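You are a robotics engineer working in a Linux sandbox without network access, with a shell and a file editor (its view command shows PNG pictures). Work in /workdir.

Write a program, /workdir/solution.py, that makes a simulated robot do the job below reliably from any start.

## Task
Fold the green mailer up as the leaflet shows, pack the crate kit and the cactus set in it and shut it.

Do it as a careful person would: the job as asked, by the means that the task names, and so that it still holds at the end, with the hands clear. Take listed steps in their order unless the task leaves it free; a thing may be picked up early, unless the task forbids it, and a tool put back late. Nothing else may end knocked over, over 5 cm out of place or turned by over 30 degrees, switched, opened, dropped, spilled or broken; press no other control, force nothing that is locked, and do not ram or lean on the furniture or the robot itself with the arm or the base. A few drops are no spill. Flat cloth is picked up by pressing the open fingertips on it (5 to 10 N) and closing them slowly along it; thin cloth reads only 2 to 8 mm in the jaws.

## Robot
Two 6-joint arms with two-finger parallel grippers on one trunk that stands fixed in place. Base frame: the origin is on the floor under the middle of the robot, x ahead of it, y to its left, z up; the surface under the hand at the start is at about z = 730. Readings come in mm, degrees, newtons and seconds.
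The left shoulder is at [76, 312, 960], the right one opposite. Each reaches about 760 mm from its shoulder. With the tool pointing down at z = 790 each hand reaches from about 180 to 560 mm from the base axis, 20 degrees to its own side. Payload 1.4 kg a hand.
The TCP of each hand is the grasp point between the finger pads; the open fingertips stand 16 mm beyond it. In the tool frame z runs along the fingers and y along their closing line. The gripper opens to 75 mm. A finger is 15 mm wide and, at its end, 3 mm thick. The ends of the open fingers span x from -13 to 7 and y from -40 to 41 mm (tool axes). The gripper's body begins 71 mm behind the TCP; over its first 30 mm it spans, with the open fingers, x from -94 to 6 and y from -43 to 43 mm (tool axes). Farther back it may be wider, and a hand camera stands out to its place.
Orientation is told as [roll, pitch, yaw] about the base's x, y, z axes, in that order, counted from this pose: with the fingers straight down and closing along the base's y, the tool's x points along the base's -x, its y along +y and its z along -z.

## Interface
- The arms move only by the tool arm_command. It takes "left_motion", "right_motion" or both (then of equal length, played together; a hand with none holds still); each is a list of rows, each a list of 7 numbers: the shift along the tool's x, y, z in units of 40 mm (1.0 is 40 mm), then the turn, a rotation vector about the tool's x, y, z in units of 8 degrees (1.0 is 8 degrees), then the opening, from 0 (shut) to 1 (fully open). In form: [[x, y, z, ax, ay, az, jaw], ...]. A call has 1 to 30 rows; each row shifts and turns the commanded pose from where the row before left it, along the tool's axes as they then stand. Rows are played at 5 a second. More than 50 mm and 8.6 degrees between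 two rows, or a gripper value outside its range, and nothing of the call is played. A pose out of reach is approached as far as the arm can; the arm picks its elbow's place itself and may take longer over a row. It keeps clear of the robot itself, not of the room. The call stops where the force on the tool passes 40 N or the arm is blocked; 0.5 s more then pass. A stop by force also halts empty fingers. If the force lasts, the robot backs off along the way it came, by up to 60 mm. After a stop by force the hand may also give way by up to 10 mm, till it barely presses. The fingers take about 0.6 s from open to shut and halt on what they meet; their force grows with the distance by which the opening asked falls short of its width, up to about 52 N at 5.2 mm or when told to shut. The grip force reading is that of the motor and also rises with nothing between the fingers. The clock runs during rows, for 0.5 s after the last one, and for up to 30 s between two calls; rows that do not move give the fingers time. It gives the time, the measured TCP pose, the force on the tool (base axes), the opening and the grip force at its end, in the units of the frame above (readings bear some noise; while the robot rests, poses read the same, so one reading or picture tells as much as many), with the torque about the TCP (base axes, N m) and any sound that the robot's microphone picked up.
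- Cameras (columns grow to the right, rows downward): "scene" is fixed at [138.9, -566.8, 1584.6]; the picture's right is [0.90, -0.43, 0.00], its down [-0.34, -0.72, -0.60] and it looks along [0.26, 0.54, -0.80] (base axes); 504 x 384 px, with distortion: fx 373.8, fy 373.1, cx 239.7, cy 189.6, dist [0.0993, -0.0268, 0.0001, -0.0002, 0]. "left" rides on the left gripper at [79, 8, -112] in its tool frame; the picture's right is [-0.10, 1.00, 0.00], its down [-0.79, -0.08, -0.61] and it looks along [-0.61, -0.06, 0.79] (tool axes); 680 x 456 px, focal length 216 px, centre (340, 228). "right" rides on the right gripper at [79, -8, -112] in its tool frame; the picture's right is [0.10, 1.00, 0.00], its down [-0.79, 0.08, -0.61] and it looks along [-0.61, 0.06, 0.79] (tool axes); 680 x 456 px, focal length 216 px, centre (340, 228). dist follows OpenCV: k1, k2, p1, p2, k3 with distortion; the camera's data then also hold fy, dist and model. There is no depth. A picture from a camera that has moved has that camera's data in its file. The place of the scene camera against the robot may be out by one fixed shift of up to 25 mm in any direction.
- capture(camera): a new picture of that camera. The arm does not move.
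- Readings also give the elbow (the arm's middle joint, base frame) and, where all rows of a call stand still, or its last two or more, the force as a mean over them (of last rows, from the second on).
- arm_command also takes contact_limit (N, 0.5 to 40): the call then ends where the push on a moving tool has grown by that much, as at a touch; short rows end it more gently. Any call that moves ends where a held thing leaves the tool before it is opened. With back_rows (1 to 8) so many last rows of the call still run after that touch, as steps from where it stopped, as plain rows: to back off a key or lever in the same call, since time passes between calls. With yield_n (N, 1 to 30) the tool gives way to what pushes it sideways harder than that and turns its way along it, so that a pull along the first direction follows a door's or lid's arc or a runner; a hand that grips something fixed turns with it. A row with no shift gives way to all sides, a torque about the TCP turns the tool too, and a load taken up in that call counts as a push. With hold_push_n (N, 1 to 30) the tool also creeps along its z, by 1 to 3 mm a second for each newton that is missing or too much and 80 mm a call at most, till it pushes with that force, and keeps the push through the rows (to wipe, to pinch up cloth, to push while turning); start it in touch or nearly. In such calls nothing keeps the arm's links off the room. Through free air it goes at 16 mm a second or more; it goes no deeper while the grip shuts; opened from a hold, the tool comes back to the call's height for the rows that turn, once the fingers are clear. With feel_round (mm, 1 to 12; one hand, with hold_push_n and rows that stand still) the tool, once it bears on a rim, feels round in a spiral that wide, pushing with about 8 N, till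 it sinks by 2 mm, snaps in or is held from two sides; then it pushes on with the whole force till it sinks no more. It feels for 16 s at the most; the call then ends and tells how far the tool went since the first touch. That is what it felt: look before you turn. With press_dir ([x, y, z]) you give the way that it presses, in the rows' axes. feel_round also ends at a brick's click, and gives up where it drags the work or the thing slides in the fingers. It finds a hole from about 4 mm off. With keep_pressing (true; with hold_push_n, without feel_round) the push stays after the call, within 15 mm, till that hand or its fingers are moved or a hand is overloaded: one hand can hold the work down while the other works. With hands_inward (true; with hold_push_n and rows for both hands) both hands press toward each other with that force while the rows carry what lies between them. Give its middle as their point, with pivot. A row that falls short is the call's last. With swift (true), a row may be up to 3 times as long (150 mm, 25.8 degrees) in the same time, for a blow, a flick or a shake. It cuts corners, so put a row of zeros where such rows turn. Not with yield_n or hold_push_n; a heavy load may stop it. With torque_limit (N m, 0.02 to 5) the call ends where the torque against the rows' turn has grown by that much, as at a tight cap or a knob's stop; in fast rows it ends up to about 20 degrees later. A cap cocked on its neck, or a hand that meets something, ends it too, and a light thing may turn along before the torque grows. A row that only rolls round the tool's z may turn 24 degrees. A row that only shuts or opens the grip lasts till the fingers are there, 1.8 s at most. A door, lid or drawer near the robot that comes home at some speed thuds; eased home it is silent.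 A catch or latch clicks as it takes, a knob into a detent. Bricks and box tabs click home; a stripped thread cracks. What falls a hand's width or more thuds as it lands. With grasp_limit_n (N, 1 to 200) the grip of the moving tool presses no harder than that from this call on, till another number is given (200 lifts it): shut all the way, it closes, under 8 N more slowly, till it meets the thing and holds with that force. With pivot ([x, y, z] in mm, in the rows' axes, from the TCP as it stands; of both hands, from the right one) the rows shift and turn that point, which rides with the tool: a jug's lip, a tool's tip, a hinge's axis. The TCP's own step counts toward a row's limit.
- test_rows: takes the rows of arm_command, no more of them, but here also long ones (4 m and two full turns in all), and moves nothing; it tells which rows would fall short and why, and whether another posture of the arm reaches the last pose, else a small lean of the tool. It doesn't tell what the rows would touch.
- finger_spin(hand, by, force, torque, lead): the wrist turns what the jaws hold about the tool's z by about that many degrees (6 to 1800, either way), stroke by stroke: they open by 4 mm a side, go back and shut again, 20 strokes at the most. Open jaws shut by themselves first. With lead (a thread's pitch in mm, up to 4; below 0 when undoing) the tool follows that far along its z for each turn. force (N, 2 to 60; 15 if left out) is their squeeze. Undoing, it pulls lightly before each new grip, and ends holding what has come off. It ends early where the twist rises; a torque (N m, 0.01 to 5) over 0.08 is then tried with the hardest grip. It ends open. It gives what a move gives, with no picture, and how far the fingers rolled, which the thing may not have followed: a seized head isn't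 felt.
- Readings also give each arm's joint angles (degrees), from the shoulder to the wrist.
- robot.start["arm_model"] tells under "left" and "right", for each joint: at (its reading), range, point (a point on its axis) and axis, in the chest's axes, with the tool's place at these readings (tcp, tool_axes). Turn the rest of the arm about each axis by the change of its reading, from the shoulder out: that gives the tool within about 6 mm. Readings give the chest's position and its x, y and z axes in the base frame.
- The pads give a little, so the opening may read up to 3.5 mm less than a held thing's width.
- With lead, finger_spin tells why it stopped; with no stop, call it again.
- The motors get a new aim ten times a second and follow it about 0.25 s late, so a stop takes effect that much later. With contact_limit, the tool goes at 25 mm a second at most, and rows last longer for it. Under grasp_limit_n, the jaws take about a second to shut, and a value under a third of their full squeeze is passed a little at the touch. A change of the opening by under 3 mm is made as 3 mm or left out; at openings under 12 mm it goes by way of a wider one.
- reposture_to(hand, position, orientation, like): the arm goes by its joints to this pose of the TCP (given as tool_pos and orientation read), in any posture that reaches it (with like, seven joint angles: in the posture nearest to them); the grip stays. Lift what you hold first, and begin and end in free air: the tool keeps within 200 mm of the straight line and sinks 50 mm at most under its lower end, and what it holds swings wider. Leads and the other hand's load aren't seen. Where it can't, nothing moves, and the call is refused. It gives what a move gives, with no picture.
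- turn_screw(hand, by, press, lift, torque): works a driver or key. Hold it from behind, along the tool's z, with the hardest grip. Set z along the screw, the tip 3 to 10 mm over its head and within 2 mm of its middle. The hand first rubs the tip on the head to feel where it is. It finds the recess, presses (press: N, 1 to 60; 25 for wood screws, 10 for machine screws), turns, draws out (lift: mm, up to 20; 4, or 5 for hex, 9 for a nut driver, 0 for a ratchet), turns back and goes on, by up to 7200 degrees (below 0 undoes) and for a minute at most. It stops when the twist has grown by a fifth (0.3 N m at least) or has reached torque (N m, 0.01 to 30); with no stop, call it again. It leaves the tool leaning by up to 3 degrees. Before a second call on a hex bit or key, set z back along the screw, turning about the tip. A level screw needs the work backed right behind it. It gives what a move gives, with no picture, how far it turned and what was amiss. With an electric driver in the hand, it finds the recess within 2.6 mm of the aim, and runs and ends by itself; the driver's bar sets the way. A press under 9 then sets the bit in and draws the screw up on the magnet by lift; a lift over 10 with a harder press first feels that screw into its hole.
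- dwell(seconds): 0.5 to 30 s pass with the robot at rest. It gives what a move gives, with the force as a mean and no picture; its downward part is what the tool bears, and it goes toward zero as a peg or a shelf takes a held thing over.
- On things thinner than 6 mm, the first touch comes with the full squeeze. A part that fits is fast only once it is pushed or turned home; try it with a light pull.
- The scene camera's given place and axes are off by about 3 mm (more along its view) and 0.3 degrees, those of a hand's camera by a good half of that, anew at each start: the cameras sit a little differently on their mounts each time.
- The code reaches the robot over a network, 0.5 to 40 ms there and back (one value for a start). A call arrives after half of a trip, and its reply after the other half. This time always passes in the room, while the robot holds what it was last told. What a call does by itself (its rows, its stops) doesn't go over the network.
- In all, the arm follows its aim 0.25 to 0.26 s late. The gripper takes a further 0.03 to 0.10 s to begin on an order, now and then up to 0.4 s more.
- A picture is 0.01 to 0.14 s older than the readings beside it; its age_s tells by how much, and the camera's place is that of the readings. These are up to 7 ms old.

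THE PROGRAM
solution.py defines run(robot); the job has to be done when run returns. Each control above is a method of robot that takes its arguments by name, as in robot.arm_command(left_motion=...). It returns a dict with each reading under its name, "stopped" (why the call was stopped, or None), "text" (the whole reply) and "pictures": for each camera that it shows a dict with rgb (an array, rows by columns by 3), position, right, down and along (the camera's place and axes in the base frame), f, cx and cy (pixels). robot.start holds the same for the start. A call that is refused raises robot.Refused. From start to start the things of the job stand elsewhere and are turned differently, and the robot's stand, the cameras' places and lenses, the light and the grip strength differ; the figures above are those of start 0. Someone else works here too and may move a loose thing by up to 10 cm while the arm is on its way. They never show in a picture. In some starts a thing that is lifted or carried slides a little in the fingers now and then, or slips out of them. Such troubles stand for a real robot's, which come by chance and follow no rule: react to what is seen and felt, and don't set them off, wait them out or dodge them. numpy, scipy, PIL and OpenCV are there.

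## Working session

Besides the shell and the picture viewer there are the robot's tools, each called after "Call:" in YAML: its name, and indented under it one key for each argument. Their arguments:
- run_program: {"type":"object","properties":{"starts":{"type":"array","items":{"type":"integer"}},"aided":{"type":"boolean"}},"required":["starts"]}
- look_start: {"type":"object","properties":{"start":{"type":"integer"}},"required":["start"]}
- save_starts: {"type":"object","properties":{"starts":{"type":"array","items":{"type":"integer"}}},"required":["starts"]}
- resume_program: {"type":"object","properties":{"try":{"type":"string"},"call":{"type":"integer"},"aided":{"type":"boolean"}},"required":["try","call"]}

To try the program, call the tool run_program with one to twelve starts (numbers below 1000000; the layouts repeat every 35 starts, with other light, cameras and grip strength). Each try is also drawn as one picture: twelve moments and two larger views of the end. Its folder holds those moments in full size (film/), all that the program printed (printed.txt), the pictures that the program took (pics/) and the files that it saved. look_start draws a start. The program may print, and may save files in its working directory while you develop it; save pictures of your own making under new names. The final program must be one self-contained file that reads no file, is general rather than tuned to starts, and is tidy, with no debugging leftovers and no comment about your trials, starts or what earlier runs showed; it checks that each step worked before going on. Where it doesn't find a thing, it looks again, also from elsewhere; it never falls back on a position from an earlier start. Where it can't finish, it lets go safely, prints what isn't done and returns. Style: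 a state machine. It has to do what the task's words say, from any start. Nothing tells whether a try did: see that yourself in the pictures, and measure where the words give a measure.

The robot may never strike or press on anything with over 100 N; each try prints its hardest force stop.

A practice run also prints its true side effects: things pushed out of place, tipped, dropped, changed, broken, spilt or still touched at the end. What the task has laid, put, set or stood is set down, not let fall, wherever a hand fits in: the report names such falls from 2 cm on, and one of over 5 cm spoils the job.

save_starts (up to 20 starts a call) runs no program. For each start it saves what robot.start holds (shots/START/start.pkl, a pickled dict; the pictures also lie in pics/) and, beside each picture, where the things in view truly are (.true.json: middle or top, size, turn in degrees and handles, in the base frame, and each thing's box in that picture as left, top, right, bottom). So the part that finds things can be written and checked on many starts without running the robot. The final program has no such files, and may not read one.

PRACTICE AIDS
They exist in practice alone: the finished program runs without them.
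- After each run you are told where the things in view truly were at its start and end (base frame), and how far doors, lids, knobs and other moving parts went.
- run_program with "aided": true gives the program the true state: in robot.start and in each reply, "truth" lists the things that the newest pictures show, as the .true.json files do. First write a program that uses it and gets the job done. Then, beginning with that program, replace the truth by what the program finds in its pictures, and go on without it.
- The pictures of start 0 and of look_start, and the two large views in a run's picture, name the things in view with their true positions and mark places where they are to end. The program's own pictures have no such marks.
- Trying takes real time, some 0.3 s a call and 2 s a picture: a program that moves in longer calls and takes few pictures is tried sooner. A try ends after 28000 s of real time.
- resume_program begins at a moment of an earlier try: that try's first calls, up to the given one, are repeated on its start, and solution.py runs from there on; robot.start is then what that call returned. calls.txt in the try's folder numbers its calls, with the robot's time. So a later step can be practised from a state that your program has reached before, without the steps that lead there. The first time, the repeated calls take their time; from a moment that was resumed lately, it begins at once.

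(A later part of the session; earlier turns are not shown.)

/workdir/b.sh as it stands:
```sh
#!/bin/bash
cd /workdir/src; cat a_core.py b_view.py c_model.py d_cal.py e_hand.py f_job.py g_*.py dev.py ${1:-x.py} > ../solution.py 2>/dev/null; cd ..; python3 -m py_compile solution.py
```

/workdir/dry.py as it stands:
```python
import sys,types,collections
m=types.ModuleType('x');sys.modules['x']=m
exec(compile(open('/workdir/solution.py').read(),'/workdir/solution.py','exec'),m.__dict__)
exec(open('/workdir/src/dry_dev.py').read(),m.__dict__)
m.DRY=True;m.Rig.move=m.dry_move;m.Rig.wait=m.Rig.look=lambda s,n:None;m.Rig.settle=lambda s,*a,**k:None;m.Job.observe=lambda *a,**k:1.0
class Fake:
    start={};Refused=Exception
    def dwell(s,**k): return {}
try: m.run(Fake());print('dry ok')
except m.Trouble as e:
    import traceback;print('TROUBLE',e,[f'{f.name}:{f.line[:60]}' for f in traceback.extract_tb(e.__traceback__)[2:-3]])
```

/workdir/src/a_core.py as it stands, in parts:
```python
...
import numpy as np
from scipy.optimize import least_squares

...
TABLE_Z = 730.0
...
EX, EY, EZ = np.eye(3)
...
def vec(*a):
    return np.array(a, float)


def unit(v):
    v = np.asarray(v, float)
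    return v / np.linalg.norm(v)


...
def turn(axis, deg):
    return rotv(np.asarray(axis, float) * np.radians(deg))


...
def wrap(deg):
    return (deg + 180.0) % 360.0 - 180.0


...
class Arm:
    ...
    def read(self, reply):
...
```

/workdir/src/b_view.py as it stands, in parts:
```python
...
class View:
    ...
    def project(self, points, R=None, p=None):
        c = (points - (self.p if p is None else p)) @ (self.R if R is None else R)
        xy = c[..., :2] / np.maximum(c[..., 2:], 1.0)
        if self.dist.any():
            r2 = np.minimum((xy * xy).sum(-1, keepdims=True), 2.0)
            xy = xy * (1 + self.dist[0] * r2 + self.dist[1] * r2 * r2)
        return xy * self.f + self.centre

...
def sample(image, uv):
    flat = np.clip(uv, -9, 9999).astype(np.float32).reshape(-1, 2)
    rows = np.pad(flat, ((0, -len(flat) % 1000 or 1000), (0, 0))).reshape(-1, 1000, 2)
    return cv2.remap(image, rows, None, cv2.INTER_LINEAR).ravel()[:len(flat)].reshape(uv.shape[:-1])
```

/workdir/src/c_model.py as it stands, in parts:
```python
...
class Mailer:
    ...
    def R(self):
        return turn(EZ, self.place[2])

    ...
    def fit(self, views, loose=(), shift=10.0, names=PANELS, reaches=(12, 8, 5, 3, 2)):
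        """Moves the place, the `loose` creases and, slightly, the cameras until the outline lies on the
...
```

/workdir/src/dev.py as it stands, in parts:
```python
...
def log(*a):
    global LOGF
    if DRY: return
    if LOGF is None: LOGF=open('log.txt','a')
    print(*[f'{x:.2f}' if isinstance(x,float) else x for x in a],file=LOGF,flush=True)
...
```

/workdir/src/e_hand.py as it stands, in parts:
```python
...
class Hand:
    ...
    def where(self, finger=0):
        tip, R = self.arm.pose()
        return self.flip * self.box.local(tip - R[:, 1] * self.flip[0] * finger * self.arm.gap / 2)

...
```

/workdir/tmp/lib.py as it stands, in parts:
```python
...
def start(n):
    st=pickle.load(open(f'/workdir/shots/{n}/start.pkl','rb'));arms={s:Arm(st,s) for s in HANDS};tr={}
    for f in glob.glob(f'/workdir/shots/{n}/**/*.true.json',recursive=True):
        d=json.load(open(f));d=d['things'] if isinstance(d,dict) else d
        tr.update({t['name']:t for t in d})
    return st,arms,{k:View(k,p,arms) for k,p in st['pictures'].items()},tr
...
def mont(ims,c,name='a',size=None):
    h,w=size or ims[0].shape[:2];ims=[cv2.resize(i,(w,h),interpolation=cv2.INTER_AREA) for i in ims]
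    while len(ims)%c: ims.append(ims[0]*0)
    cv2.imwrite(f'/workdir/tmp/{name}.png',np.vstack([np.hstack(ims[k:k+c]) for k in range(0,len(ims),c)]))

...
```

View /workdir/tmp/a.png

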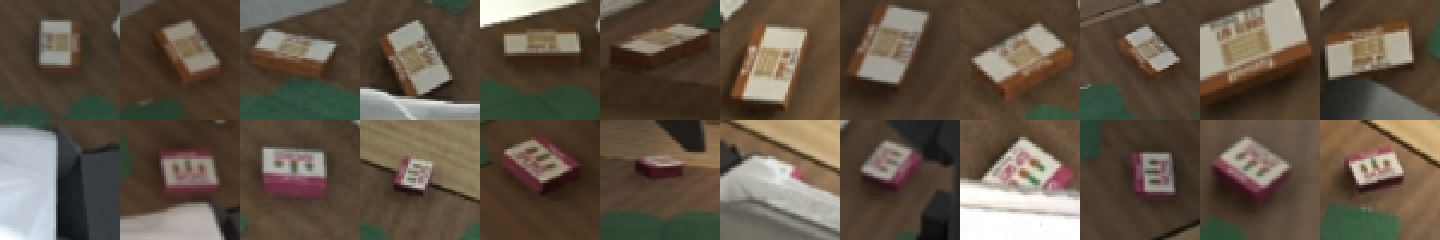

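```bash
cd /workdir && cat > tmp/t6.py <<'E'
exec(open('/workdir/tmp/lib.py').read())
ims=[]
for name in ('crate kit','cactus set'):
  c=[]
  for n in range(35):
    st,arms,vs,tr=start(n)
    if name not in tr: continue
    v=vs['scene'];t=tr[name];P=np.array([*t['centre'][:2],747.]);d=np.linalg.norm(P-v.p)/v.f[0]/abs(unit(P-v.p)[2])**.5
    c.append((d,n,v,t))
  c.sort(key=lambda x:x[0])
  for d,n,v,t in c[:6]:
    g=np.mgrid[45:-45:-.5,-60:60:.5];R=turn(EZ,t['yaw']);P=np.array([*t['centre'][:2],747.])+g[1][...,None]*R[:,0]+g[0][...,None]*R[:,1]
    ims.append(cv2.remap(np.ascontiguousarray(v.rgb[...,::-1]),v.project(P).astype(np.float32),None,cv2.INTER_CUBIC))
mont(ims,6)
E
python3 tmp/t6.py; sed -n 1,62p src/g_1.py
```

```text
    def stroke(self, strokes, gap, press, jaw_yaw=None):
        """Of several paths on the table, slides the fingertips along the one that a hand reaches best."""
        choices = []
        for path in strokes:
            for hand in (self.left, self.right):
                for yaw in range(-45, 46, 45):
                    for pitch in (-30, -20, -10, 0, 10):
                        R = from_rpy(0, pitch, yaw)
                        margin = min(hand.arm.reach(p, R) for p in (path[0], path[-1]))
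                        cost = 0.1 * abs(pitch) + 0.02 * abs(yaw) + 0.02 * abs(path[0][0] - 330) - 0.01 * hand.arm.sign * path[0][1]
                        choices.append((min(margin, 15) - cost, len(choices), hand, R, path))
        _, _, hand, R, path = max(choices)
        path = [p + EZ * heel(R) for p in path]
        (self.left if hand is self.right else self.right).park()
        push = np.r_[unit(path[-1] - path[0])[:2] * 0.35 * press, -press]
        hand.go(*hand.rise(40), Way(path[0] + 40 * EZ, R, jaw=gap / OPEN, joints=True), Way(path[0], speed=10),
                Way(push=(0, 0, -press), rows=3), *[Way(p, push=push, speed=8) for p in path[1:]], Way(rows=1))
        here = np.r_[hand.arm.pose()[0][:2], path[-1][2]]
        hand.go(Way(here, push=(0, 0, -0.7 * press), rows=2), Way(push=NO_PUSH, rows=2), Way(here + 110 * EZ, speed=20), free=True)
        return hand

    def drag(self, shift):
        """Drags the blank under two fingertips, which slip a little."""
        shift = np.r_[shift, 0] * min(1.1, 90 / np.linalg.norm(shift))
        first = self.box.at(0, 10, CARD) - shift / 4
        hand = self.stroke([[first, first + shift]], 70, 12)
        self.box.place = self.box.place + shift * 0.75
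        return hand

    def swing(self, spin):
        """Turns the blank by pushing the long edge of a side wall."""
        box, strokes, s = self.box, [], np.sign(spin)
        for end in (-1, 1):
            centre, spot = box.at(-80 * end, 45, 0), box.at(182 * end, -51 * end * s, 0)
            strokes.append([centre + turn(EZ, t) @ (spot - centre) for t in np.linspace(-2.5 * s, spin, 5)])
        hand = self.stroke(strokes, 0, 4)
        box.place = box.place + vec(0, 0, spin)
        return hand

    def bring(self, goal):
        """Slides the flat blank to a place, turning it about its middle."""
        for _ in range(30):
            spin = wrap(goal[2] - self.box.place[2])
            shift = (Mailer(goal).at(*MIDDLE) - self.box.at(*MIDDLE))[:2]
            if np.linalg.norm(shift) > (30 if abs(spin) > 3 else 10):
                hand = self.drag(shift)
            elif abs(spin) > 3:
                hand = self.swing(np.clip(spin, -24, 24))
            else:
                return
            view = self.rig.look(hand.side)
            self.box.search([view], 48, 12)
            note("moved", self.box.fit([view]), views=[view], job=self)
        raise Trouble("the blank does not slide into place")

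    def fold_front(self):
        actor, holder, box = self.right, self.left, self.box
        R = lean(0, 25, 90)
        holder.park()
        actor.go(*actor.travel(vec(60, -80, 50), R, OPEN, 60), free=True)
        self.observe(["right"])
```

View /workdir/tmp/a.png

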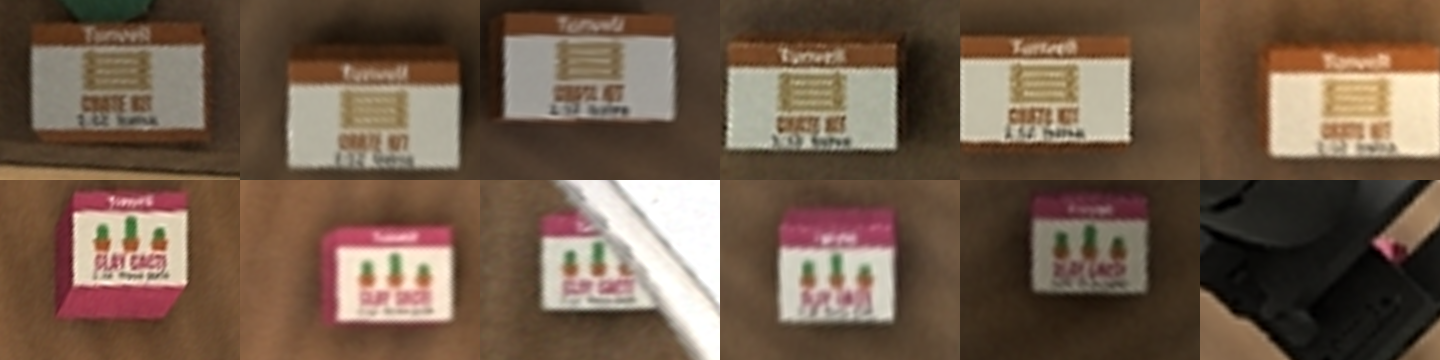

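```bash
cd /workdir && cat > src/c_pack.py <<'E'


# ---------------------------------------------------------------- the two things to pack
TALL = 17.0
WHITE, WOOD, TAN, GREY = (205, 200, 190), (100, 72, 52), (175, 150, 95), (150, 145, 138)
ORANGE, PINK = (160, 78, 34), (170, 52, 105)


def tones(rgb):
    """Lightness and two colour balances, which shade and exposure only shift."""
    r, g, b = np.moveaxis(np.log(np.asarray(rgb, np.float32) + 12), -1, 0)
    return np.stack([g, 1.5 * (r - g), 2.0 * (b - g)], -1)


class Pack:
    """A flat carton, known by its label: patches (half width, from, to, colour) on white."""

    def __init__(self, name, length, width, patches):
        self.name, self.half, self.patches = name, vec(length, width) / 2, patches
        self.place, self.level = None, TABLE_Z

    def at(self, x=0.0, y=0.0, z=0.0):
        return vec(*self.place[:2], self.level + z) + turn(EZ, self.place[2]) @ vec(x, y, 0)

    def label(self, xy):
        """The tones at points of the top, and which points belong to it or to its close surround."""
        rgb = np.where((np.abs(xy) < self.half).all(-1)[..., None], WHITE, WOOD)
        for half, low, high, colour in self.patches:
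            rgb[(np.abs(xy[..., 0]) < half) & (xy[..., 1] > low) & (xy[..., 1] < high)] = colour
        return tones(rgb), (np.abs(xy) < self.half + 7).all(-1)

    def likeness(self, view, image, place, level):
        """How well the label, laid at this place, agrees with a picture's tones."""
        xy = np.mgrid[-49:49.1:1.5, -33:33.1:1.5].reshape(2, -1).T
        drawn, near = self.label(xy)
        uv = view.project(vec(*place[:2], level + TALL) + np.pad(xy[near], ((0, 0), (0, 1))) @ turn(EZ, place[2]).T)
        weight = sample(view.free, uv)[:, None] + 1e-6
        a, b = (x - (x * weight).sum(0) / weight.sum() for x in (drawn[near], np.stack([sample(c, uv) for c in image], -1)))
        return (a * b * weight).sum() / np.sqrt((a * a * weight).sum() * (b * b * weight).sum() + 1e-9) * min(1.0, weight.mean() / 0.6)

    def candidates(self, view, image, centre, span, level):
        """The places within `span` of the centre that look most like the label."""
        ks = np.arange(-span - 57, span + 58, 3.0)
        grid = np.stack(np.meshgrid(centre[0] + ks, centre[1] + ks, [level + TALL], indexing="ij"), -1)[:, :, 0]
        uv = view.project(grid)
        flat = np.stack([cv2.GaussianBlur(sample(c, uv), (0, 0), 0.7) for c in image], -1)
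        best, yaws = np.zeros(flat.shape[:2]), np.zeros(flat.shape[:2])
        for yaw in range(0, 360, 10):
            drawn, near = self.label(np.moveaxis(np.mgrid[-57:58:3, -57:58:3], 0, -1) @ turn(EZ, yaw)[:2, :2])
            near = near.astype(np.float32)
            drawn = (drawn - drawn[near > 0].mean(0)) * near[..., None]
            spread = cv2.filter2D((flat ** 2).sum(-1), -1, near) - (cv2.filter2D(flat, -1, near) ** 2).sum(-1) / near.sum()
            score = sum(cv2.filter2D(flat[..., c], -1, drawn[..., c]) for c in range(3))
            score /= np.sqrt((drawn ** 2).sum() * (np.maximum(spread, 0) + 0.03 * near.sum()))
            yaws[score > best] = yaw
            best = np.maximum(best, score)
        best *= (sample(view.free, uv) > 0.5) * np.pad(np.ones((len(ks) - 38,) * 2), 19)
        peaks = np.argwhere((best == cv2.dilate(best, np.ones((11, 11)))) & (best > 0.3))
        return [vec(*grid[i, j, :2], yaws[i, j]) for i, j in sorted(peaks, key=lambda p: -best[tuple(p)])[:4]]

    def find(self, view, centre, span, level=TABLE_Z):
        """Looks for the label near a place; keeps and tells whether it is found."""
        image = [cv2.GaussianBlur(np.ascontiguousarray(c), (0, 0), 0.6) for c in np.moveaxis(tones(view.rgb), -1, 0)]
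        fits = [minimize(lambda place: -self.likeness(view, image, place, level), first, method="Nelder-Mead",
                         options={"initial_simplex": first + 4 * np.eye(4, 3, -1), "xatol": 0.2, "fatol": 0.002})
                for first in self.candidates(view, image, centre, span, level)]
        fits.sort(key=lambda fit: fit.fun)
        self.scores = [-fit.fun for fit in fits]
        if not fits or -fits[0].fun < ALIKE:
            return False
        self.place, self.level = fits[0].x, level
        return True


ALIKE = 0.7


def packs():
    return (Pack("crate kit", 84, 52, [(42, 15.6, 26, ORANGE), (17, -4, 14, TAN), (20, -15, -7, (180, 135, 105)), (20, -23, -17, GREY)]),
            Pack("cactus set", 56, 46, [(28, 13.8, 23, PINK), (18, -5, 9, (165, 160, 130)), (20, -14, -6, (185, 125, 145)),
                                        (19, -20, -15, GREY)]))
E
sed -i 's/from scipy.optimize import least_squares/from scipy.optimize import least_squares, minimize/' src/a_core.py; cat b.sh; sed -i 's/c_model.py/c_model.py src\/c_pack.py/; s/c_model,/c_model,c_pack,/' b.sh; grep -n "c_model" dry.py b.sh; ./b.sh; cat > tmp/t7.py <<'E'
exec(open('/workdir/tmp/lib.py').read())
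from multiprocessing import Pool
def f(n):
    st,arms,vs,tr=start(n);o=f'{n:2d}'
    for p in packs():
        t=tr.get(p.name)
        for k,v in vs.items():
            if k==('right' if p.name[1]=='r' else 'left'): continue
            ok=p.find(v,(520,0),400)
            e=np.r_[p.place[:2]-t['centre'][:2],wrap(p.place[2]-t['yaw'])].round().astype(int) if ok and t else '-'
            o+=f" |{k[0]} {' '.join('%.2f'%s for s in p.scores[:2])} {e}"
    return o
t0=time.time()
for o in Pool(6).map(f,range(0,35,2)): print(o)
print(time.time()-t0,os.cpu_count())
E
OMP_NUM_THREADS=1 python3 tmp/t7.py
```

```text
#!/bin/bash
cd /workdir/src; cat a_core.py b_view.py c_model.py d_cal.py e_hand.py f_job.py g_*.py dev.py ${1:-x.py} > ../solution.py 2>/dev/null; cd ..; python3 -m py_compile solution.py
b.sh:2:cd /workdir/src; cat a_core.py b_view.py c_model.py src/c_pack.py d_cal.py e_hand.py f_job.py g_*.py dev.py ${1:-x.py} > ../solution.py 2>/dev/null; cd ..; python3 -m py_compile solution.pymultiprocessing.pool.RemoteTraceback: 
"""
Traceback (most recent call last):
  File "/workdir/tmp/t7.py", line 5, in f
    for p in packs():
             ^^^^^
NameError: name 'packs' is not defined
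"""

The above exception was the direct cause of the following exception:

Traceback (most recent call last):
  File "/workdir/tmp/t7.py", line 14, in <module>
    for o in Pool(6).map(f,range(0,35,2)): print(o)
             ~~~~~~~~~~~^^^^^^^^^^^^^^^^^
NameError: name 'packs' is not defined
```

```bash
cd /workdir && sed -i 's#src/c_pack.py#c_pack.py#' b.sh && cat b.sh && wc -l src/*.py && cat src/c_pack.py && cat tmp/t7.py
```

```text
#!/bin/bash
cd /workdir/src; cat a_core.py b_view.py c_model.py c_pack.py d_cal.py e_hand.py f_job.py g_*.py dev.py ${1:-x.py} > ../solution.py 2>/dev/null; cd ..; python3 -m py_compile solution.py
  360 src/a_core.py
   90 src/b_view.py
  248 src/c_model.py
   81 src/c_pack.py
   48 src/d_cal.py
   79 src/dev.py
   37 src/dry_dev.py
  139 src/e_hand.py
   77 src/f_job.py
   98 src/g_1.py
   78 src/g_2.py
   68 src/g_3.py
   67 src/g_4.py
    5 src/x.py
 1475 total


# ---------------------------------------------------------------- the two things to pack
TALL = 17.0
WHITE, WOOD, TAN, GREY = (205, 200, 190), (100, 72, 52), (175, 150, 95), (150, 145, 138)
ORANGE, PINK = (160, 78, 34), (170, 52, 105)


def tones(rgb):
    """Lightness and two colour balances, which shade and exposure only shift."""
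    r, g, b = np.moveaxis(np.log(np.asarray(rgb, np.float32) + 12), -1, 0)
    return np.stack([g, 1.5 * (r - g), 2.0 * (b - g)], -1)


class Pack:
    """A flat carton, known by its label: patches (half width, from, to, colour) on white."""

    def __init__(self, name, length, width, patches):
        self.name, self.half, self.patches = name, vec(length, width) / 2, patches
        self.place, self.level = None, TABLE_Z

    def at(self, x=0.0, y=0.0, z=0.0):
        return vec(*self.place[:2], self.level + z) + turn(EZ, self.place[2]) @ vec(x, y, 0)

    def label(self, xy):
        """The tones at points of the top, and which points belong to it or to its close surround."""
        rgb = np.where((np.abs(xy) < self.half).all(-1)[..., None], WHITE, WOOD)
        for half, low, high, colour in self.patches:
            rgb[(np.abs(xy[..., 0]) < half) & (xy[..., 1] > low) & (xy[..., 1] < high)] = colour
        return tones(rgb), (np.abs(xy) < self.half + 7).all(-1)

    def likeness(self, view, image, place, level):
        """How well the label, laid at this place, agrees with a picture's tones."""
        xy = np.mgrid[-49:49.1:1.5, -33:33.1:1.5].reshape(2, -1).T
        drawn, near = self.label(xy)
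        uv = view.project(vec(*place[:2], level + TALL) + np.pad(xy[near], ((0, 0), (0, 1))) @ turn(EZ, place[2]).T)
        weight = sample(view.free, uv)[:, None] + 1e-6
        a, b = (x - (x * weight).sum(0) / weight.sum() for x in (drawn[near], np.stack([sample(c, uv) for c in image], -1)))
        return (a * b * weight).sum() / np.sqrt((a * a * weight).sum() * (b * b * weight).sum() + 1e-9) * min(1.0, weight.mean() / 0.6)

    def candidates(self, view, image, centre, span, level):
        """The places within `span` of the centre that look most like the label."""
        ks = np.arange(-span - 57, span + 58, 3.0)
        grid = np.stack(np.meshgrid(centre[0] + ks, centre[1] + ks, [level + TALL], indexing="ij"), -1)[:, :, 0]
        uv = view.project(grid)
        flat = np.stack([cv2.GaussianBlur(sample(c, uv), (0, 0), 0.7) for c in image], -1)
        best, yaws = np.zeros(flat.shape[:2]), np.zeros(flat.shape[:2])
        for yaw in range(0, 360, 10):
            drawn, near = self.label(np.moveaxis(np.mgrid[-57:58:3, -57:58:3], 0, -1) @ turn(EZ, yaw)[:2, :2])
            near = near.astype(np.float32)
            drawn = (drawn - drawn[near > 0].mean(0)) * near[..., None]
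            spread = cv2.filter2D((flat ** 2).sum(-1), -1, near) - (cv2.filter2D(flat, -1, near) ** 2).sum(-1) / near.sum()
            score = sum(cv2.filter2D(flat[..., c], -1, drawn[..., c]) for c in range(3))
            score /= np.sqrt((drawn ** 2).sum() * (np.maximum(spread, 0) + 0.03 * near.sum()))
            yaws[score > best] = yaw
            best = np.maximum(best, score)
        best *= (sample(view.free, uv) > 0.5) * np.pad(np.ones((len(ks) - 38,) * 2), 19)
        peaks = np.argwhere((best == cv2.dilate(best, np.ones((11, 11)))) & (best > 0.3))
        return [vec(*grid[i, j, :2], yaws[i, j]) for i, j in sorted(peaks, key=lambda p: -best[tuple(p)])[:4]]

    def find(self, view, centre, span, level=TABLE_Z):
        """Looks for the label near a place; keeps and tells whether it is found."""
        image = [cv2.GaussianBlur(np.ascontiguousarray(c), (0, 0), 0.6) for c in np.moveaxis(tones(view.rgb), -1, 0)]
        fits = [minimize(lambda place: -self.likeness(view, image, place, level), first, method="Nelder-Mead",
                         options={"initial_simplex": first + 4 * np.eye(4, 3, -1), "xatol": 0.2, "fatol": 0.002})
                for first in self.candidates(view, image, centre, span, level)]
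        fits.sort(key=lambda fit: fit.fun)
        self.scores = [-fit.fun for fit in fits]
        if not fits or -fits[0].fun < ALIKE:
            return False
        self.place, self.level = fits[0].x, level
        return True


ALIKE = 0.7


def packs():
    return (Pack("crate kit", 84, 52, [(42, 15.6, 26, ORANGE), (17, -4, 14, TAN), (20, -15, -7, (180, 135, 105)), (20, -23, -17, GREY)]),
            Pack("cactus set", 56, 46, [(28, 13.8, 23, PINK), (18, -5, 9, (165, 160, 130)), (20, -14, -6, (185, 125, 145)),
                                        (19, -20, -15, GREY)]))
exec(open('/workdir/tmp/lib.py').read())
from multiprocessing import Pool
def f(n):
    st,arms,vs,tr=start(n);o=f'{n:2d}'
    for p in packs():
        t=tr.get(p.name)
        for k,v in vs.items():
            if k==('right' if p.name[1]=='r' else 'left'): continue
            ok=p.find(v,(520,0),400)
            e=np.r_[p.place[:2]-t['centre'][:2],wrap(p.place[2]-t['yaw'])].round().astype(int) if ok and t else '-'
            o+=f" |{k[0]} {' '.join('%.2f'%s for s in p.scores[:2])} {e}"
    return o
t0=time.time()
for o in Pool(6).map(f,range(0,35,2)): print(o)
print(time.time()-t0,os.cpu_count())
```

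```bash
cd /workdir && cat src/a_core.py src/b_view.py
```

```text
"""Folds a roll-end mailer, packs two small boxes in it and shuts it."""
import re

import cv2
import numpy as np
from scipy.optimize import least_squares, minimize

# ---------------------------------------------------------------- geometry
TABLE_Z = 730.0
TIP = 16.0  # the fingertips stand this far beyond the TCP
DOWN = np.diag([-1.0, 1.0, -1.0])
EX, EY, EZ = np.eye(3)
HANDS = ("left", "right")


class Trouble(Exception):
    """A step that did not work."""


def vec(*a):
    return np.array(a, float)


def unit(v):
    v = np.asarray(v, float)
    return v / np.linalg.norm(v)


def rotv(v):
    """Rotation matrix of a rotation vector in radians."""
    return cv2.Rodrigues(np.asarray(v, float))[0]


def logm(R):
    return cv2.Rodrigues(np.ascontiguousarray(R))[0].ravel()


def turn(axis, deg):
    return rotv(np.asarray(axis, float) * np.radians(deg))


def from_rpy(r, p, y):
    return turn(EZ, y) @ turn(EY, p) @ turn(EX, r) @ DOWN


def sin(deg):
    return np.sin(np.radians(deg))


def cos(deg):
    return np.cos(np.radians(deg))


def wrap(deg):
    return (deg + 180.0) % 360.0 - 180.0


def tool_frame(along, back):
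    """Tool axes: fingers along `along`, the camera's side toward `back`."""
    z = unit(along)
    x = unit(np.asarray(back, float) - z * (z @ back))
    return np.column_stack([x, np.cross(z, x), z])


# ---------------------------------------------------------------- one arm
JOINTS = [0, 1, 3, 4, 5, 6]
GAIN = vec(80, 80, 80, 10, 10, 10)  # N m per radian
LAG = vec(0.2, 0.6, 0.35, 0.25, 0.35, 0.3)  # degrees that friction holds a joint back
# calibration: joint offsets, camera shift and turn, sag under weight, backlash
CAL_MEAN = np.r_[np.zeros(12), 0, 0.03, 0.08, 0.35, 0.1, 0, -0.12, np.zeros(5)]
CAL_SPREAD = np.r_[[2.0] * 6, [1.5] * 3, [0.2] * 3, 0.01, 0.03, 0.06, 0.2, 0.2, 0.01, [0.08] * 6]


class Arm:
    """Kinematics of one arm, with the difference between read and true pose."""

    def __init__(self, start, side):
        model = start["arm_model"][side]
        chest = np.array(start["chest position"], float)
        self.side = side
        self.sign = 1 if side == "left" else -1
        self.q0 = np.array(model["at"])[JOINTS]
        self.limits = np.array(model["range"])[JOINTS]
        self.points = np.array(model["point"])[JOINTS] + chest
        self.axes = np.array([unit(a) for a in np.array(model["axis"])[JOINTS]])
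        self.tcp0 = np.array(model["tcp"]) + chest
        u, _, vt = np.linalg.svd(np.array(model["tool_axes"]).T)
        self.rot0 = u @ vt
        self.cal = CAL_MEAN.copy()
        self.way = np.zeros(6)  # the way that each joint last went
        self.lag = np.array([-LAG, LAG])
        self.jaw = 1.0
        self.q = self.q0.copy()
        self.read(start)
        self.sync()

    def chain(self, q):
        R, t = np.eye(3), np.zeros(3)
        points, axes = np.zeros((6, 3)), np.zeros((6, 3))
        for i in range(6):
            points[i], axes[i] = R @ self.points[i] + t, R @ self.axes[i]
            step = rotv(self.axes[i] * np.radians(q[i] - self.q0[i]))
            t = t + R @ (self.points[i] - step @ self.points[i])
            R = R @ step
        return R @ self.tcp0 + t, R @ self.rot0, points, axes

    def fk(self, q):
        return self.chain(q)[:2]

    def ik(self, p, R, q=None):
        """Joint angles for a TCP pose, or None."""
        if q is None:
            d = p - self.points[0]
            q = vec(-self.sign * np.degrees(np.arctan2(d[1], d[0])), 45, 70, 50, 90, 0)
            Rq = self.fk(q)[1]
            q[5] = self.sign * np.degrees(np.arctan2(R[:, 0] @ Rq[:, 1], R[:, 0] @ Rq[:, 0])) * (Rq[:, 2] @ self.chain(q)[3][5]) * self.sign
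        q = np.array(q, float)
        for _ in range(40):
            pc, Rc, points, axes = self.chain(q)
            err = np.r_[p - pc, 200 * logm(R @ Rc.T)]
            if np.abs(err).max() < 0.02:
                return q
            jac = np.vstack([np.cross(axes, pc - points).T, 200 * axes.T])
            dq = np.degrees(np.linalg.solve(jac.T @ jac + 25 * np.eye(6), jac.T @ err))
            q = q + dq * min(1.0, 25 / np.abs(dq).max())
        return None

    def margin(self, q):
        """Degrees from the nearest joint limit."""
        if q is None:
            return -99.0
        return min((q - self.limits[:, 0]).min(), (self.limits[:, 1] - q).min())

    def weight_torque(self, q):
        p, R, pts, axes = self.chain(q)
        middles = [(pts[1] + pts[2]) / 2, (pts[2] + pts[3]) / 2, pts[4], p - R @ vec(40, 0, 110)]
        torque = np.zeros(6)
        for middle, kg, n in zip(middles, (1.3, 1.0, 0.8, 0.7), (2, 3, 4, 6)):
            d = middle - pts[:n]
            torque[:n] += 0.0098 * kg * (d[:, 0] * axes[:n, 1] - d[:, 1] * axes[:n, 0])
        return torque

    def slack(self, q, way, cal=None, torque=None):
        """True minus read joint angles."""
        cal = self.cal if cal is None else cal
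        torque = self.weight_torque(q) if torque is None else torque
        return cal[:6] + cal[12:18] * torque + cal[18:24] * way

    def read(self, reply):
        s = self.side
        self.read_pose = np.array(reply[s + "_tool_pos"], float), from_rpy(*reply[s + "_orientation"])
        rough = np.array(reply[s + "_joint angles"], float)[JOINTS]
        fine = self.ik(*self.read_pose, rough)
        self.q = rough if fine is None else (rough + fine) / 2
        self.gap = reply[s + "_finger_gap"]
        self.force = np.array(reply[s + "_wrist_force"], float)

    def sync(self):
        """Takes the commanded pose to be where the arm is."""
        self.cmd = self.read_pose
        self.q_cmd = self.q.copy()
        self.q_aim = self.q.copy()
        self.push = np.zeros(4)
        self.trim = np.zeros(6)  # how far the commands lead, to bear an unforeseen load

    def pose(self):
        """True place of the fingertips and the tool's axes."""
        return self.pose_at(self.q)

    def pose_at(self, q):
        p, R = self.fk(q + self.slack(q, self.way))
        return p + TIP * R[:, 2], R

    def aim(self):
        return self.pose_at(self.q_aim)

    def hulls(self, whole):
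        """Corner points of convex pieces that enclose the hand, or the whole arm."""
        tip, R = self.pose()

        def slab(x0, x1, y0, y1, z):
            return [tip + R @ vec(x, y, -z) for x in (x0, x1) for y in (y0, y1)]

        half = self.gap / 2
        out = [slab(-96, 8, -46, 46, 85) + slab(-96, 8, -46, 46, 120), slab(-80, -8, -36, 36, 120) + slab(-80, -8, -36, 36, 175)]
        for s in (-1, 1):
            knee = slab(-28, 7, s * half, s * (half + 13), 35)
            out += [slab(-8, 7, s * half, s * (half + 4), -1) + knee, knee + slab(-90, 7, s * half * 0.3, s * (half * 0.3 + 34), 85)]
        if whole:
            out.append(slab(-20, 102, -24, 24, 112) + slab(-20, 102, -24, 24, 160))
            joints = self.chain(self.q + self.cal[:6])[2]
            ball = 55 * np.vstack([np.eye(3), -np.eye(3), np.mgrid[-1:2:2, -1:2:2, -1:2:2].reshape(3, -1).T * 0.58])
            out += [np.vstack([a + ball, b + ball]) for a, b in zip(joints, joints[1:])]
        return [np.array(points) for points in out]

    def solve(self, tip, R, q=None):
        """Joint readings at which the fingertips truly have this pose, or None."""
        q = self.ik(tip - TIP * R[:, 2], R, q)
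        if q is None:
            return None
        return q - self.slack(q - self.slack(q, self.way), self.way)

    def reach(self, tip, R):
        return self.margin(self.solve(tip, R))

    def row(self, q, push, jaw, assist=1.0):
        """The next row: aims at joint angles q, ahead of friction, pushing with `push` newtons."""
        self.way = np.clip(self.way + (q - self.q_aim) / 0.1, -1, 1)
        self.q_aim, self.push, self.jaw = q, push, jaw
        lag = self.lag.mean(0) + assist * self.way * (self.lag[1] - self.lag[0]) / 2
        return self.row_to(q + lag + self.trim + self.wind_up(q, push))

    def wind_up(self, q, push):
        if not push.any():
            return np.zeros(6)
        p, R, points, axes = self.chain(q)
        spot = p + TIP * R[:, 2] + push[3] * R[:, 1]
        return np.degrees(np.cross(axes, spot - points) @ push[:3] / 1000 / GAIN)

    def row_to(self, q_cmd):
        q_cmd = np.clip(q_cmd, self.limits[:, 0] + 0.5, self.limits[:, 1] - 0.5)
        p0, R0 = self.cmd
        p, R = self.fk(q_cmd)
        shift, spin = R0.T @ (p - p0), np.degrees(logm(R0.T @ R))
        share = min(1.0, 49 / max(np.linalg.norm(shift), 1e-9), 8.5 / max(np.linalg.norm(spin), 1e-9))
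        shift, spin = shift * share, spin * share
        self.cmd = p0 + R0 @ shift, R0 @ rotv(np.radians(spin))
        self.q_cmd = q_cmd
        return [float(x) for x in (*(shift / 40), *(spin / 8), self.jaw)]

    def learn_lag(self):
        """At rest in free air: notes how far each joint stays behind its command."""
        seen = self.q_cmd - self.q
        for j in range(6):
            if abs(self.way[j]) > 0.99 and abs(self.q_aim[j] - self.q[j]) < 0.8:
                k = int(self.way[j] > 0)
                self.lag[k, j] += 0.3 * (seen[j] - self.lag[k, j])

    def mend_row(self):
        """A row that takes out what is left between aim and reading."""
        err = self.q_aim - self.q
        q_cmd = self.q_cmd.copy()
        for j in np.flatnonzero(np.abs(err) > vec(0.06, 0.06, 0.07, 0.12, 0.15, 0.3)):
            way = np.sign(err[j])
            mid, half = self.lag[:, j].mean(), (self.lag[1, j] - self.lag[0, j]) / 2
            if way * (self.q_cmd[j] - self.q[j] - mid) > 0.5 * half:
                q_cmd[j] += err[j]
            else:
                q_cmd[j] = self.q_aim[j] + mid + 0.9 * way * half
            self.way[j] = way
        return self.row_to(q_cmd)


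class Way:
    """A waypoint: fingertips' place, tool axes, and how to get there."""

    def __init__(self, tip=None, R=None, jaw=None, push=None, speed=30.0, rows=1, joints=False):
        self.tip, self.R, self.jaw, self.push = tip, R, jaw, push
        self.speed, self.rows, self.joints = speed, rows, joints


# ---------------------------------------------------------------- both arms
class Rig:
    """Plays waypoints on both arms."""

    def __init__(self, robot):
        self.robot = robot
        self.reply = robot.start
        self.arm = {side: Arm(robot.start, side) for side in HANDS}
        self.sounds = []
        self.scene_mend = None

    def plan(self, arm, ways):
        """Joint angles, push and opening for each row of a list of waypoints."""
        steps = []
        q, push, jaw = arm.q_aim, arm.push, arm.jaw
        tip, R = arm.aim()
        for way in ways:
            tip1 = tip if way.tip is None else np.asarray(way.tip, float)
            R1 = R if way.R is None else way.R
            push1 = push if way.push is None else np.r_[way.push, 0.0][:4]
            jaw1 = jaw if way.jaw is None else way.jaw
            spin = logm(R.T @ R1)
            n = max(way.rows, np.linalg.norm(tip1 - tip) / way.speed,
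                    np.degrees(np.linalg.norm(spin)) / min(7.0, way.speed * 0.6))
            q_from, q_to = q, arm.solve(tip1, R1) if way.joints else None
            if way.joints:
                if arm.margin(q_to) < 1:
                    raise Trouble("the %s hand cannot reach %s" % (arm.side, np.round(tip1)))
                poses = [arm.fk(q + (q_to - q) * k / 8) for k in range(9)]
                n = max([n] + [8 * max(np.linalg.norm(b[0] - a[0]) / way.speed,
                                       np.degrees(np.linalg.norm(logm(a[1].T @ b[1]))) / 7)
                               for a, b in zip(poses, poses[1:])])
            n = int(np.ceil(n - 1e-6))
            for k in range(1, n + 1):
                s = k / n
                if way.joints:
                    q = q_from + (q_to - q_from) * s
                elif way.tip is not None or way.R is not None:
                    q = arm.solve(tip + (tip1 - tip) * s, R @ rotv(spin * s), q)
                    if arm.margin(q) < 0.5:
                        raise Trouble("the %s hand cannot reach %s" % (arm.side, np.round(tip1)))
                steps.append((q, push + (push1 - push) * s, jaw + (jaw1 - jaw) * s))
            tip, R, push, jaw = tip1, R1, push1, jaw1
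        return steps

    def send(self, rows, **options):
        """Plays rows and tells how many were done: fewer only if the fingers lost touch with something."""
        reply = self.robot.arm_command(**{side + "_motion": r for side, r in rows.items()}, **options)
        self.reply = reply
        for arm in self.arm.values():
            arm.read(reply)
        self.sounds += [line for line in reply["text"].split("\n") if "sound" in line or "click" in line]
        stop = reply["stopped"] or "".join(str(reply[key]) for key in reply if "reach" in key)
        if not stop:
            return max(len(r) for r in rows.values())
        for side in rows:
            self.arm[side].sync()
        if "left the tool" not in stop:
            raise Trouble("a move was cut short: " + stop)
        return int(re.search(r"stopped in row (\d+)", reply["text"] + "stopped in row 1").group(1)) - 1

    def move(self, left=(), right=(), free=False, carrying=False, **options):
        """Plays the waypoints; `free` says that the hands end in free air, `carrying` that a thing must stay in them."""
        plans = {side: self.plan(self.arm[side], ways) for side, ways in zip(HANDS, (left, right)) if ways}
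        first, total, stops = 0, max(len(p) for p in plans.values()), 0
        while first < total:
            count = min(30, total - first)
            rows = {}
            for side, steps in plans.items():
                arm = self.arm[side]
                if first < len(steps):
                    part = [arm.row(*step) for step in steps[first:first + count]]
                    rows[side] = part + [[0.0] * 6 + [arm.jaw]] * (count - len(part))
            done = self.send(rows, **options)
            first, stops = first + done, stops + (done < count)
            if stops > (0 if carrying else 5):
                raise Trouble("something slipped from the fingers")
        if free:
            for side in plans:
                self.arm[side].learn_lag()

    def go(self, side, *ways, **options):
        self.move(**{side: ways}, **options)

    def settle(self, *sides, within=0.8, tries=3):
        """In free air: corrects until the fingertips are where they were aimed."""
        for _ in range(tries):
            off = [s for s in sides if np.linalg.norm(self.arm[s].pose()[0] - self.arm[s].aim()[0]) > within]
            if not off:
                return
            self.send({s: [self.arm[s].mend_row()] for s in off})

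    def wait(self, seconds):
        reply = self.robot.dwell(seconds=seconds)
        for arm in self.arm.values():
            arm.read(reply)

    def look(self, name):
        return View(name, self.robot.capture(camera=name)["pictures"][name], self.arm, self.scene_mend)


# ---------------------------------------------------------------- pictures
class View:
    """A picture with its camera; a hand's camera is placed by the arm's calibration."""

    def __init__(self, name, picture, arms, mend=None):
        self.name = name
        self.rgb = np.asarray(picture["rgb"])
        self.f = vec(picture["f"], picture.get("fy", picture["f"]))
        self.centre = vec(picture["cx"], picture["cy"])
        self.dist = np.asarray(picture.get("dist", np.zeros(5)), float)
        u, _, vt = np.linalg.svd(np.column_stack([picture[k] for k in ("right", "down", "along")]))
        self.R, self.p = u @ vt, np.array(picture["position"], float)
        self.arm = arm = arms.get(name)
        if arm is not None:
            tcp, tool = arm.read_pose
            self.mount = tool.T @ self.R, tool.T @ (self.p - tcp)
            self.q, self.way = arm.q.copy(), arm.way.copy()
            self.torque = arm.weight_torque(self.q)
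            self.R, self.p = self.placed(arm.cal)
        elif mend is not None:
            self.R, self.p = mend[0] @ self.R, self.p + mend[1]
        self.nudge = np.zeros(6)
        self.free = self.unhidden(arms)
        f = self.rgb.astype(np.float32)
        self.green = cv2.GaussianBlur((f[..., 1] - f[..., 0]) / (f.sum(-1) + 20), (0, 0), 0.7)
        self.mix = f[..., 1] - 0.85 * f[..., 0]

    def placed(self, cal):
        tcp, tool = self.arm.fk(self.q + self.arm.slack(self.q, self.way, cal, self.torque))
        return tool @ rotv(np.radians(cal[9:12])) @ self.mount[0], tcp + tool @ (self.mount[1] + cal[6:9])

    def mend(self, nudge):
        """Shifts (mm) and turns (degrees) the camera by `nudge` from where it was placed."""
        step, self.nudge = nudge - self.nudge, nudge
        self.R, self.p = rotv(np.radians(step[3:])) @ self.R, self.p + step[:3]

    def unhidden(self, arms):
        """1 where the robot itself does not hide the scene."""
        mask = np.ones(self.rgb.shape[:2], np.uint8)
        for arm in arms.values():
            for hull in arm.hulls(whole=arm is not self.arm):
                hull = hull[(hull - self.p) @ self.R[:, 2] > 8]
                if len(hull) > 2:
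                    uv = np.clip(self.project(hull), -3000, 3000).astype(np.int32)
                    cv2.fillConvexPoly(mask, cv2.convexHull(uv), 0)
        return cv2.erode(mask, np.ones((7, 7), np.uint8), borderValue=0).astype(np.float32)

    def project(self, points, R=None, p=None):
        c = (points - (self.p if p is None else p)) @ (self.R if R is None else R)
        xy = c[..., :2] / np.maximum(c[..., 2:], 1.0)
        if self.dist.any():
            r2 = np.minimum((xy * xy).sum(-1, keepdims=True), 2.0)
            xy = xy * (1 + self.dist[0] * r2 + self.dist[1] * r2 * r2)
        return xy * self.f + self.centre

    def rays(self, uv):
        seen = xy = (uv - self.centre) / self.f
        for _ in range(4 * self.dist.any()):
            r2 = np.minimum((xy * xy).sum(-1, keepdims=True), 2.0)
            xy = seen / (1 + self.dist[0] * r2 + self.dist[1] * r2 * r2)
        return np.concatenate([xy, np.ones_like(xy[..., :1])], -1) @ self.R.T

    def on_plane(self, uv, z):
        rays = self.rays(uv)
        return self.p + rays * ((z - self.p[2]) / np.minimum(rays[..., 2:], -1e-3))

    def edges(self, uv, normal, reach):
        """Pixels along each normal to where the green ends, and whether it does."""
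        s = np.arange(-reach - 3, reach + 3.01, 0.5)
        line = uv[:, None] + s[None, :, None] * normal[:, None]
        g = sample(self.green, line)
        before, after = g[:, :-12], np.minimum.reduce([g[:, k:len(s) - 12 + k] for k in (8, 10, 12)])
        valid = (before > GREEN) & (after < 0.45 * before) & (sample(self.free, line)[:, 6:-6] > 0.99)
        score = valid * (g[:, 4:-8] - g[:, 8:-4]) * (1 - 0.4 * np.abs(s[6:-6]) / reach)
        k, rows = score.argmax(1), np.arange(len(uv))[:, None]
        window = sample(self.mix, line)[rows, k[:, None] + np.arange(13)]
        window[:, 6:] = np.minimum.accumulate(window[:, 6:], axis=1)
        share = (window - window[:, -1:]) / np.maximum(window[:, :1] - window[:, -1:], 1e-3)
        return s[k] + 0.5 * (np.clip(share, 0, 1).sum(1) - 0.5), score.max(1) > 0.02


GREEN = 0.05  # the least green index of the card


def sample(image, uv):
    flat = np.clip(uv, -9, 9999).astype(np.float32).reshape(-1, 2)
    rows = np.pad(flat, ((0, -len(flat) % 1000 or 1000), (0, 0))).reshape(-1, 1000, 2)
    return cv2.remap(image, rows, None, cv2.INTER_LINEAR).ravel()[:len(flat)].reshape(uv.shape[:-1])
```

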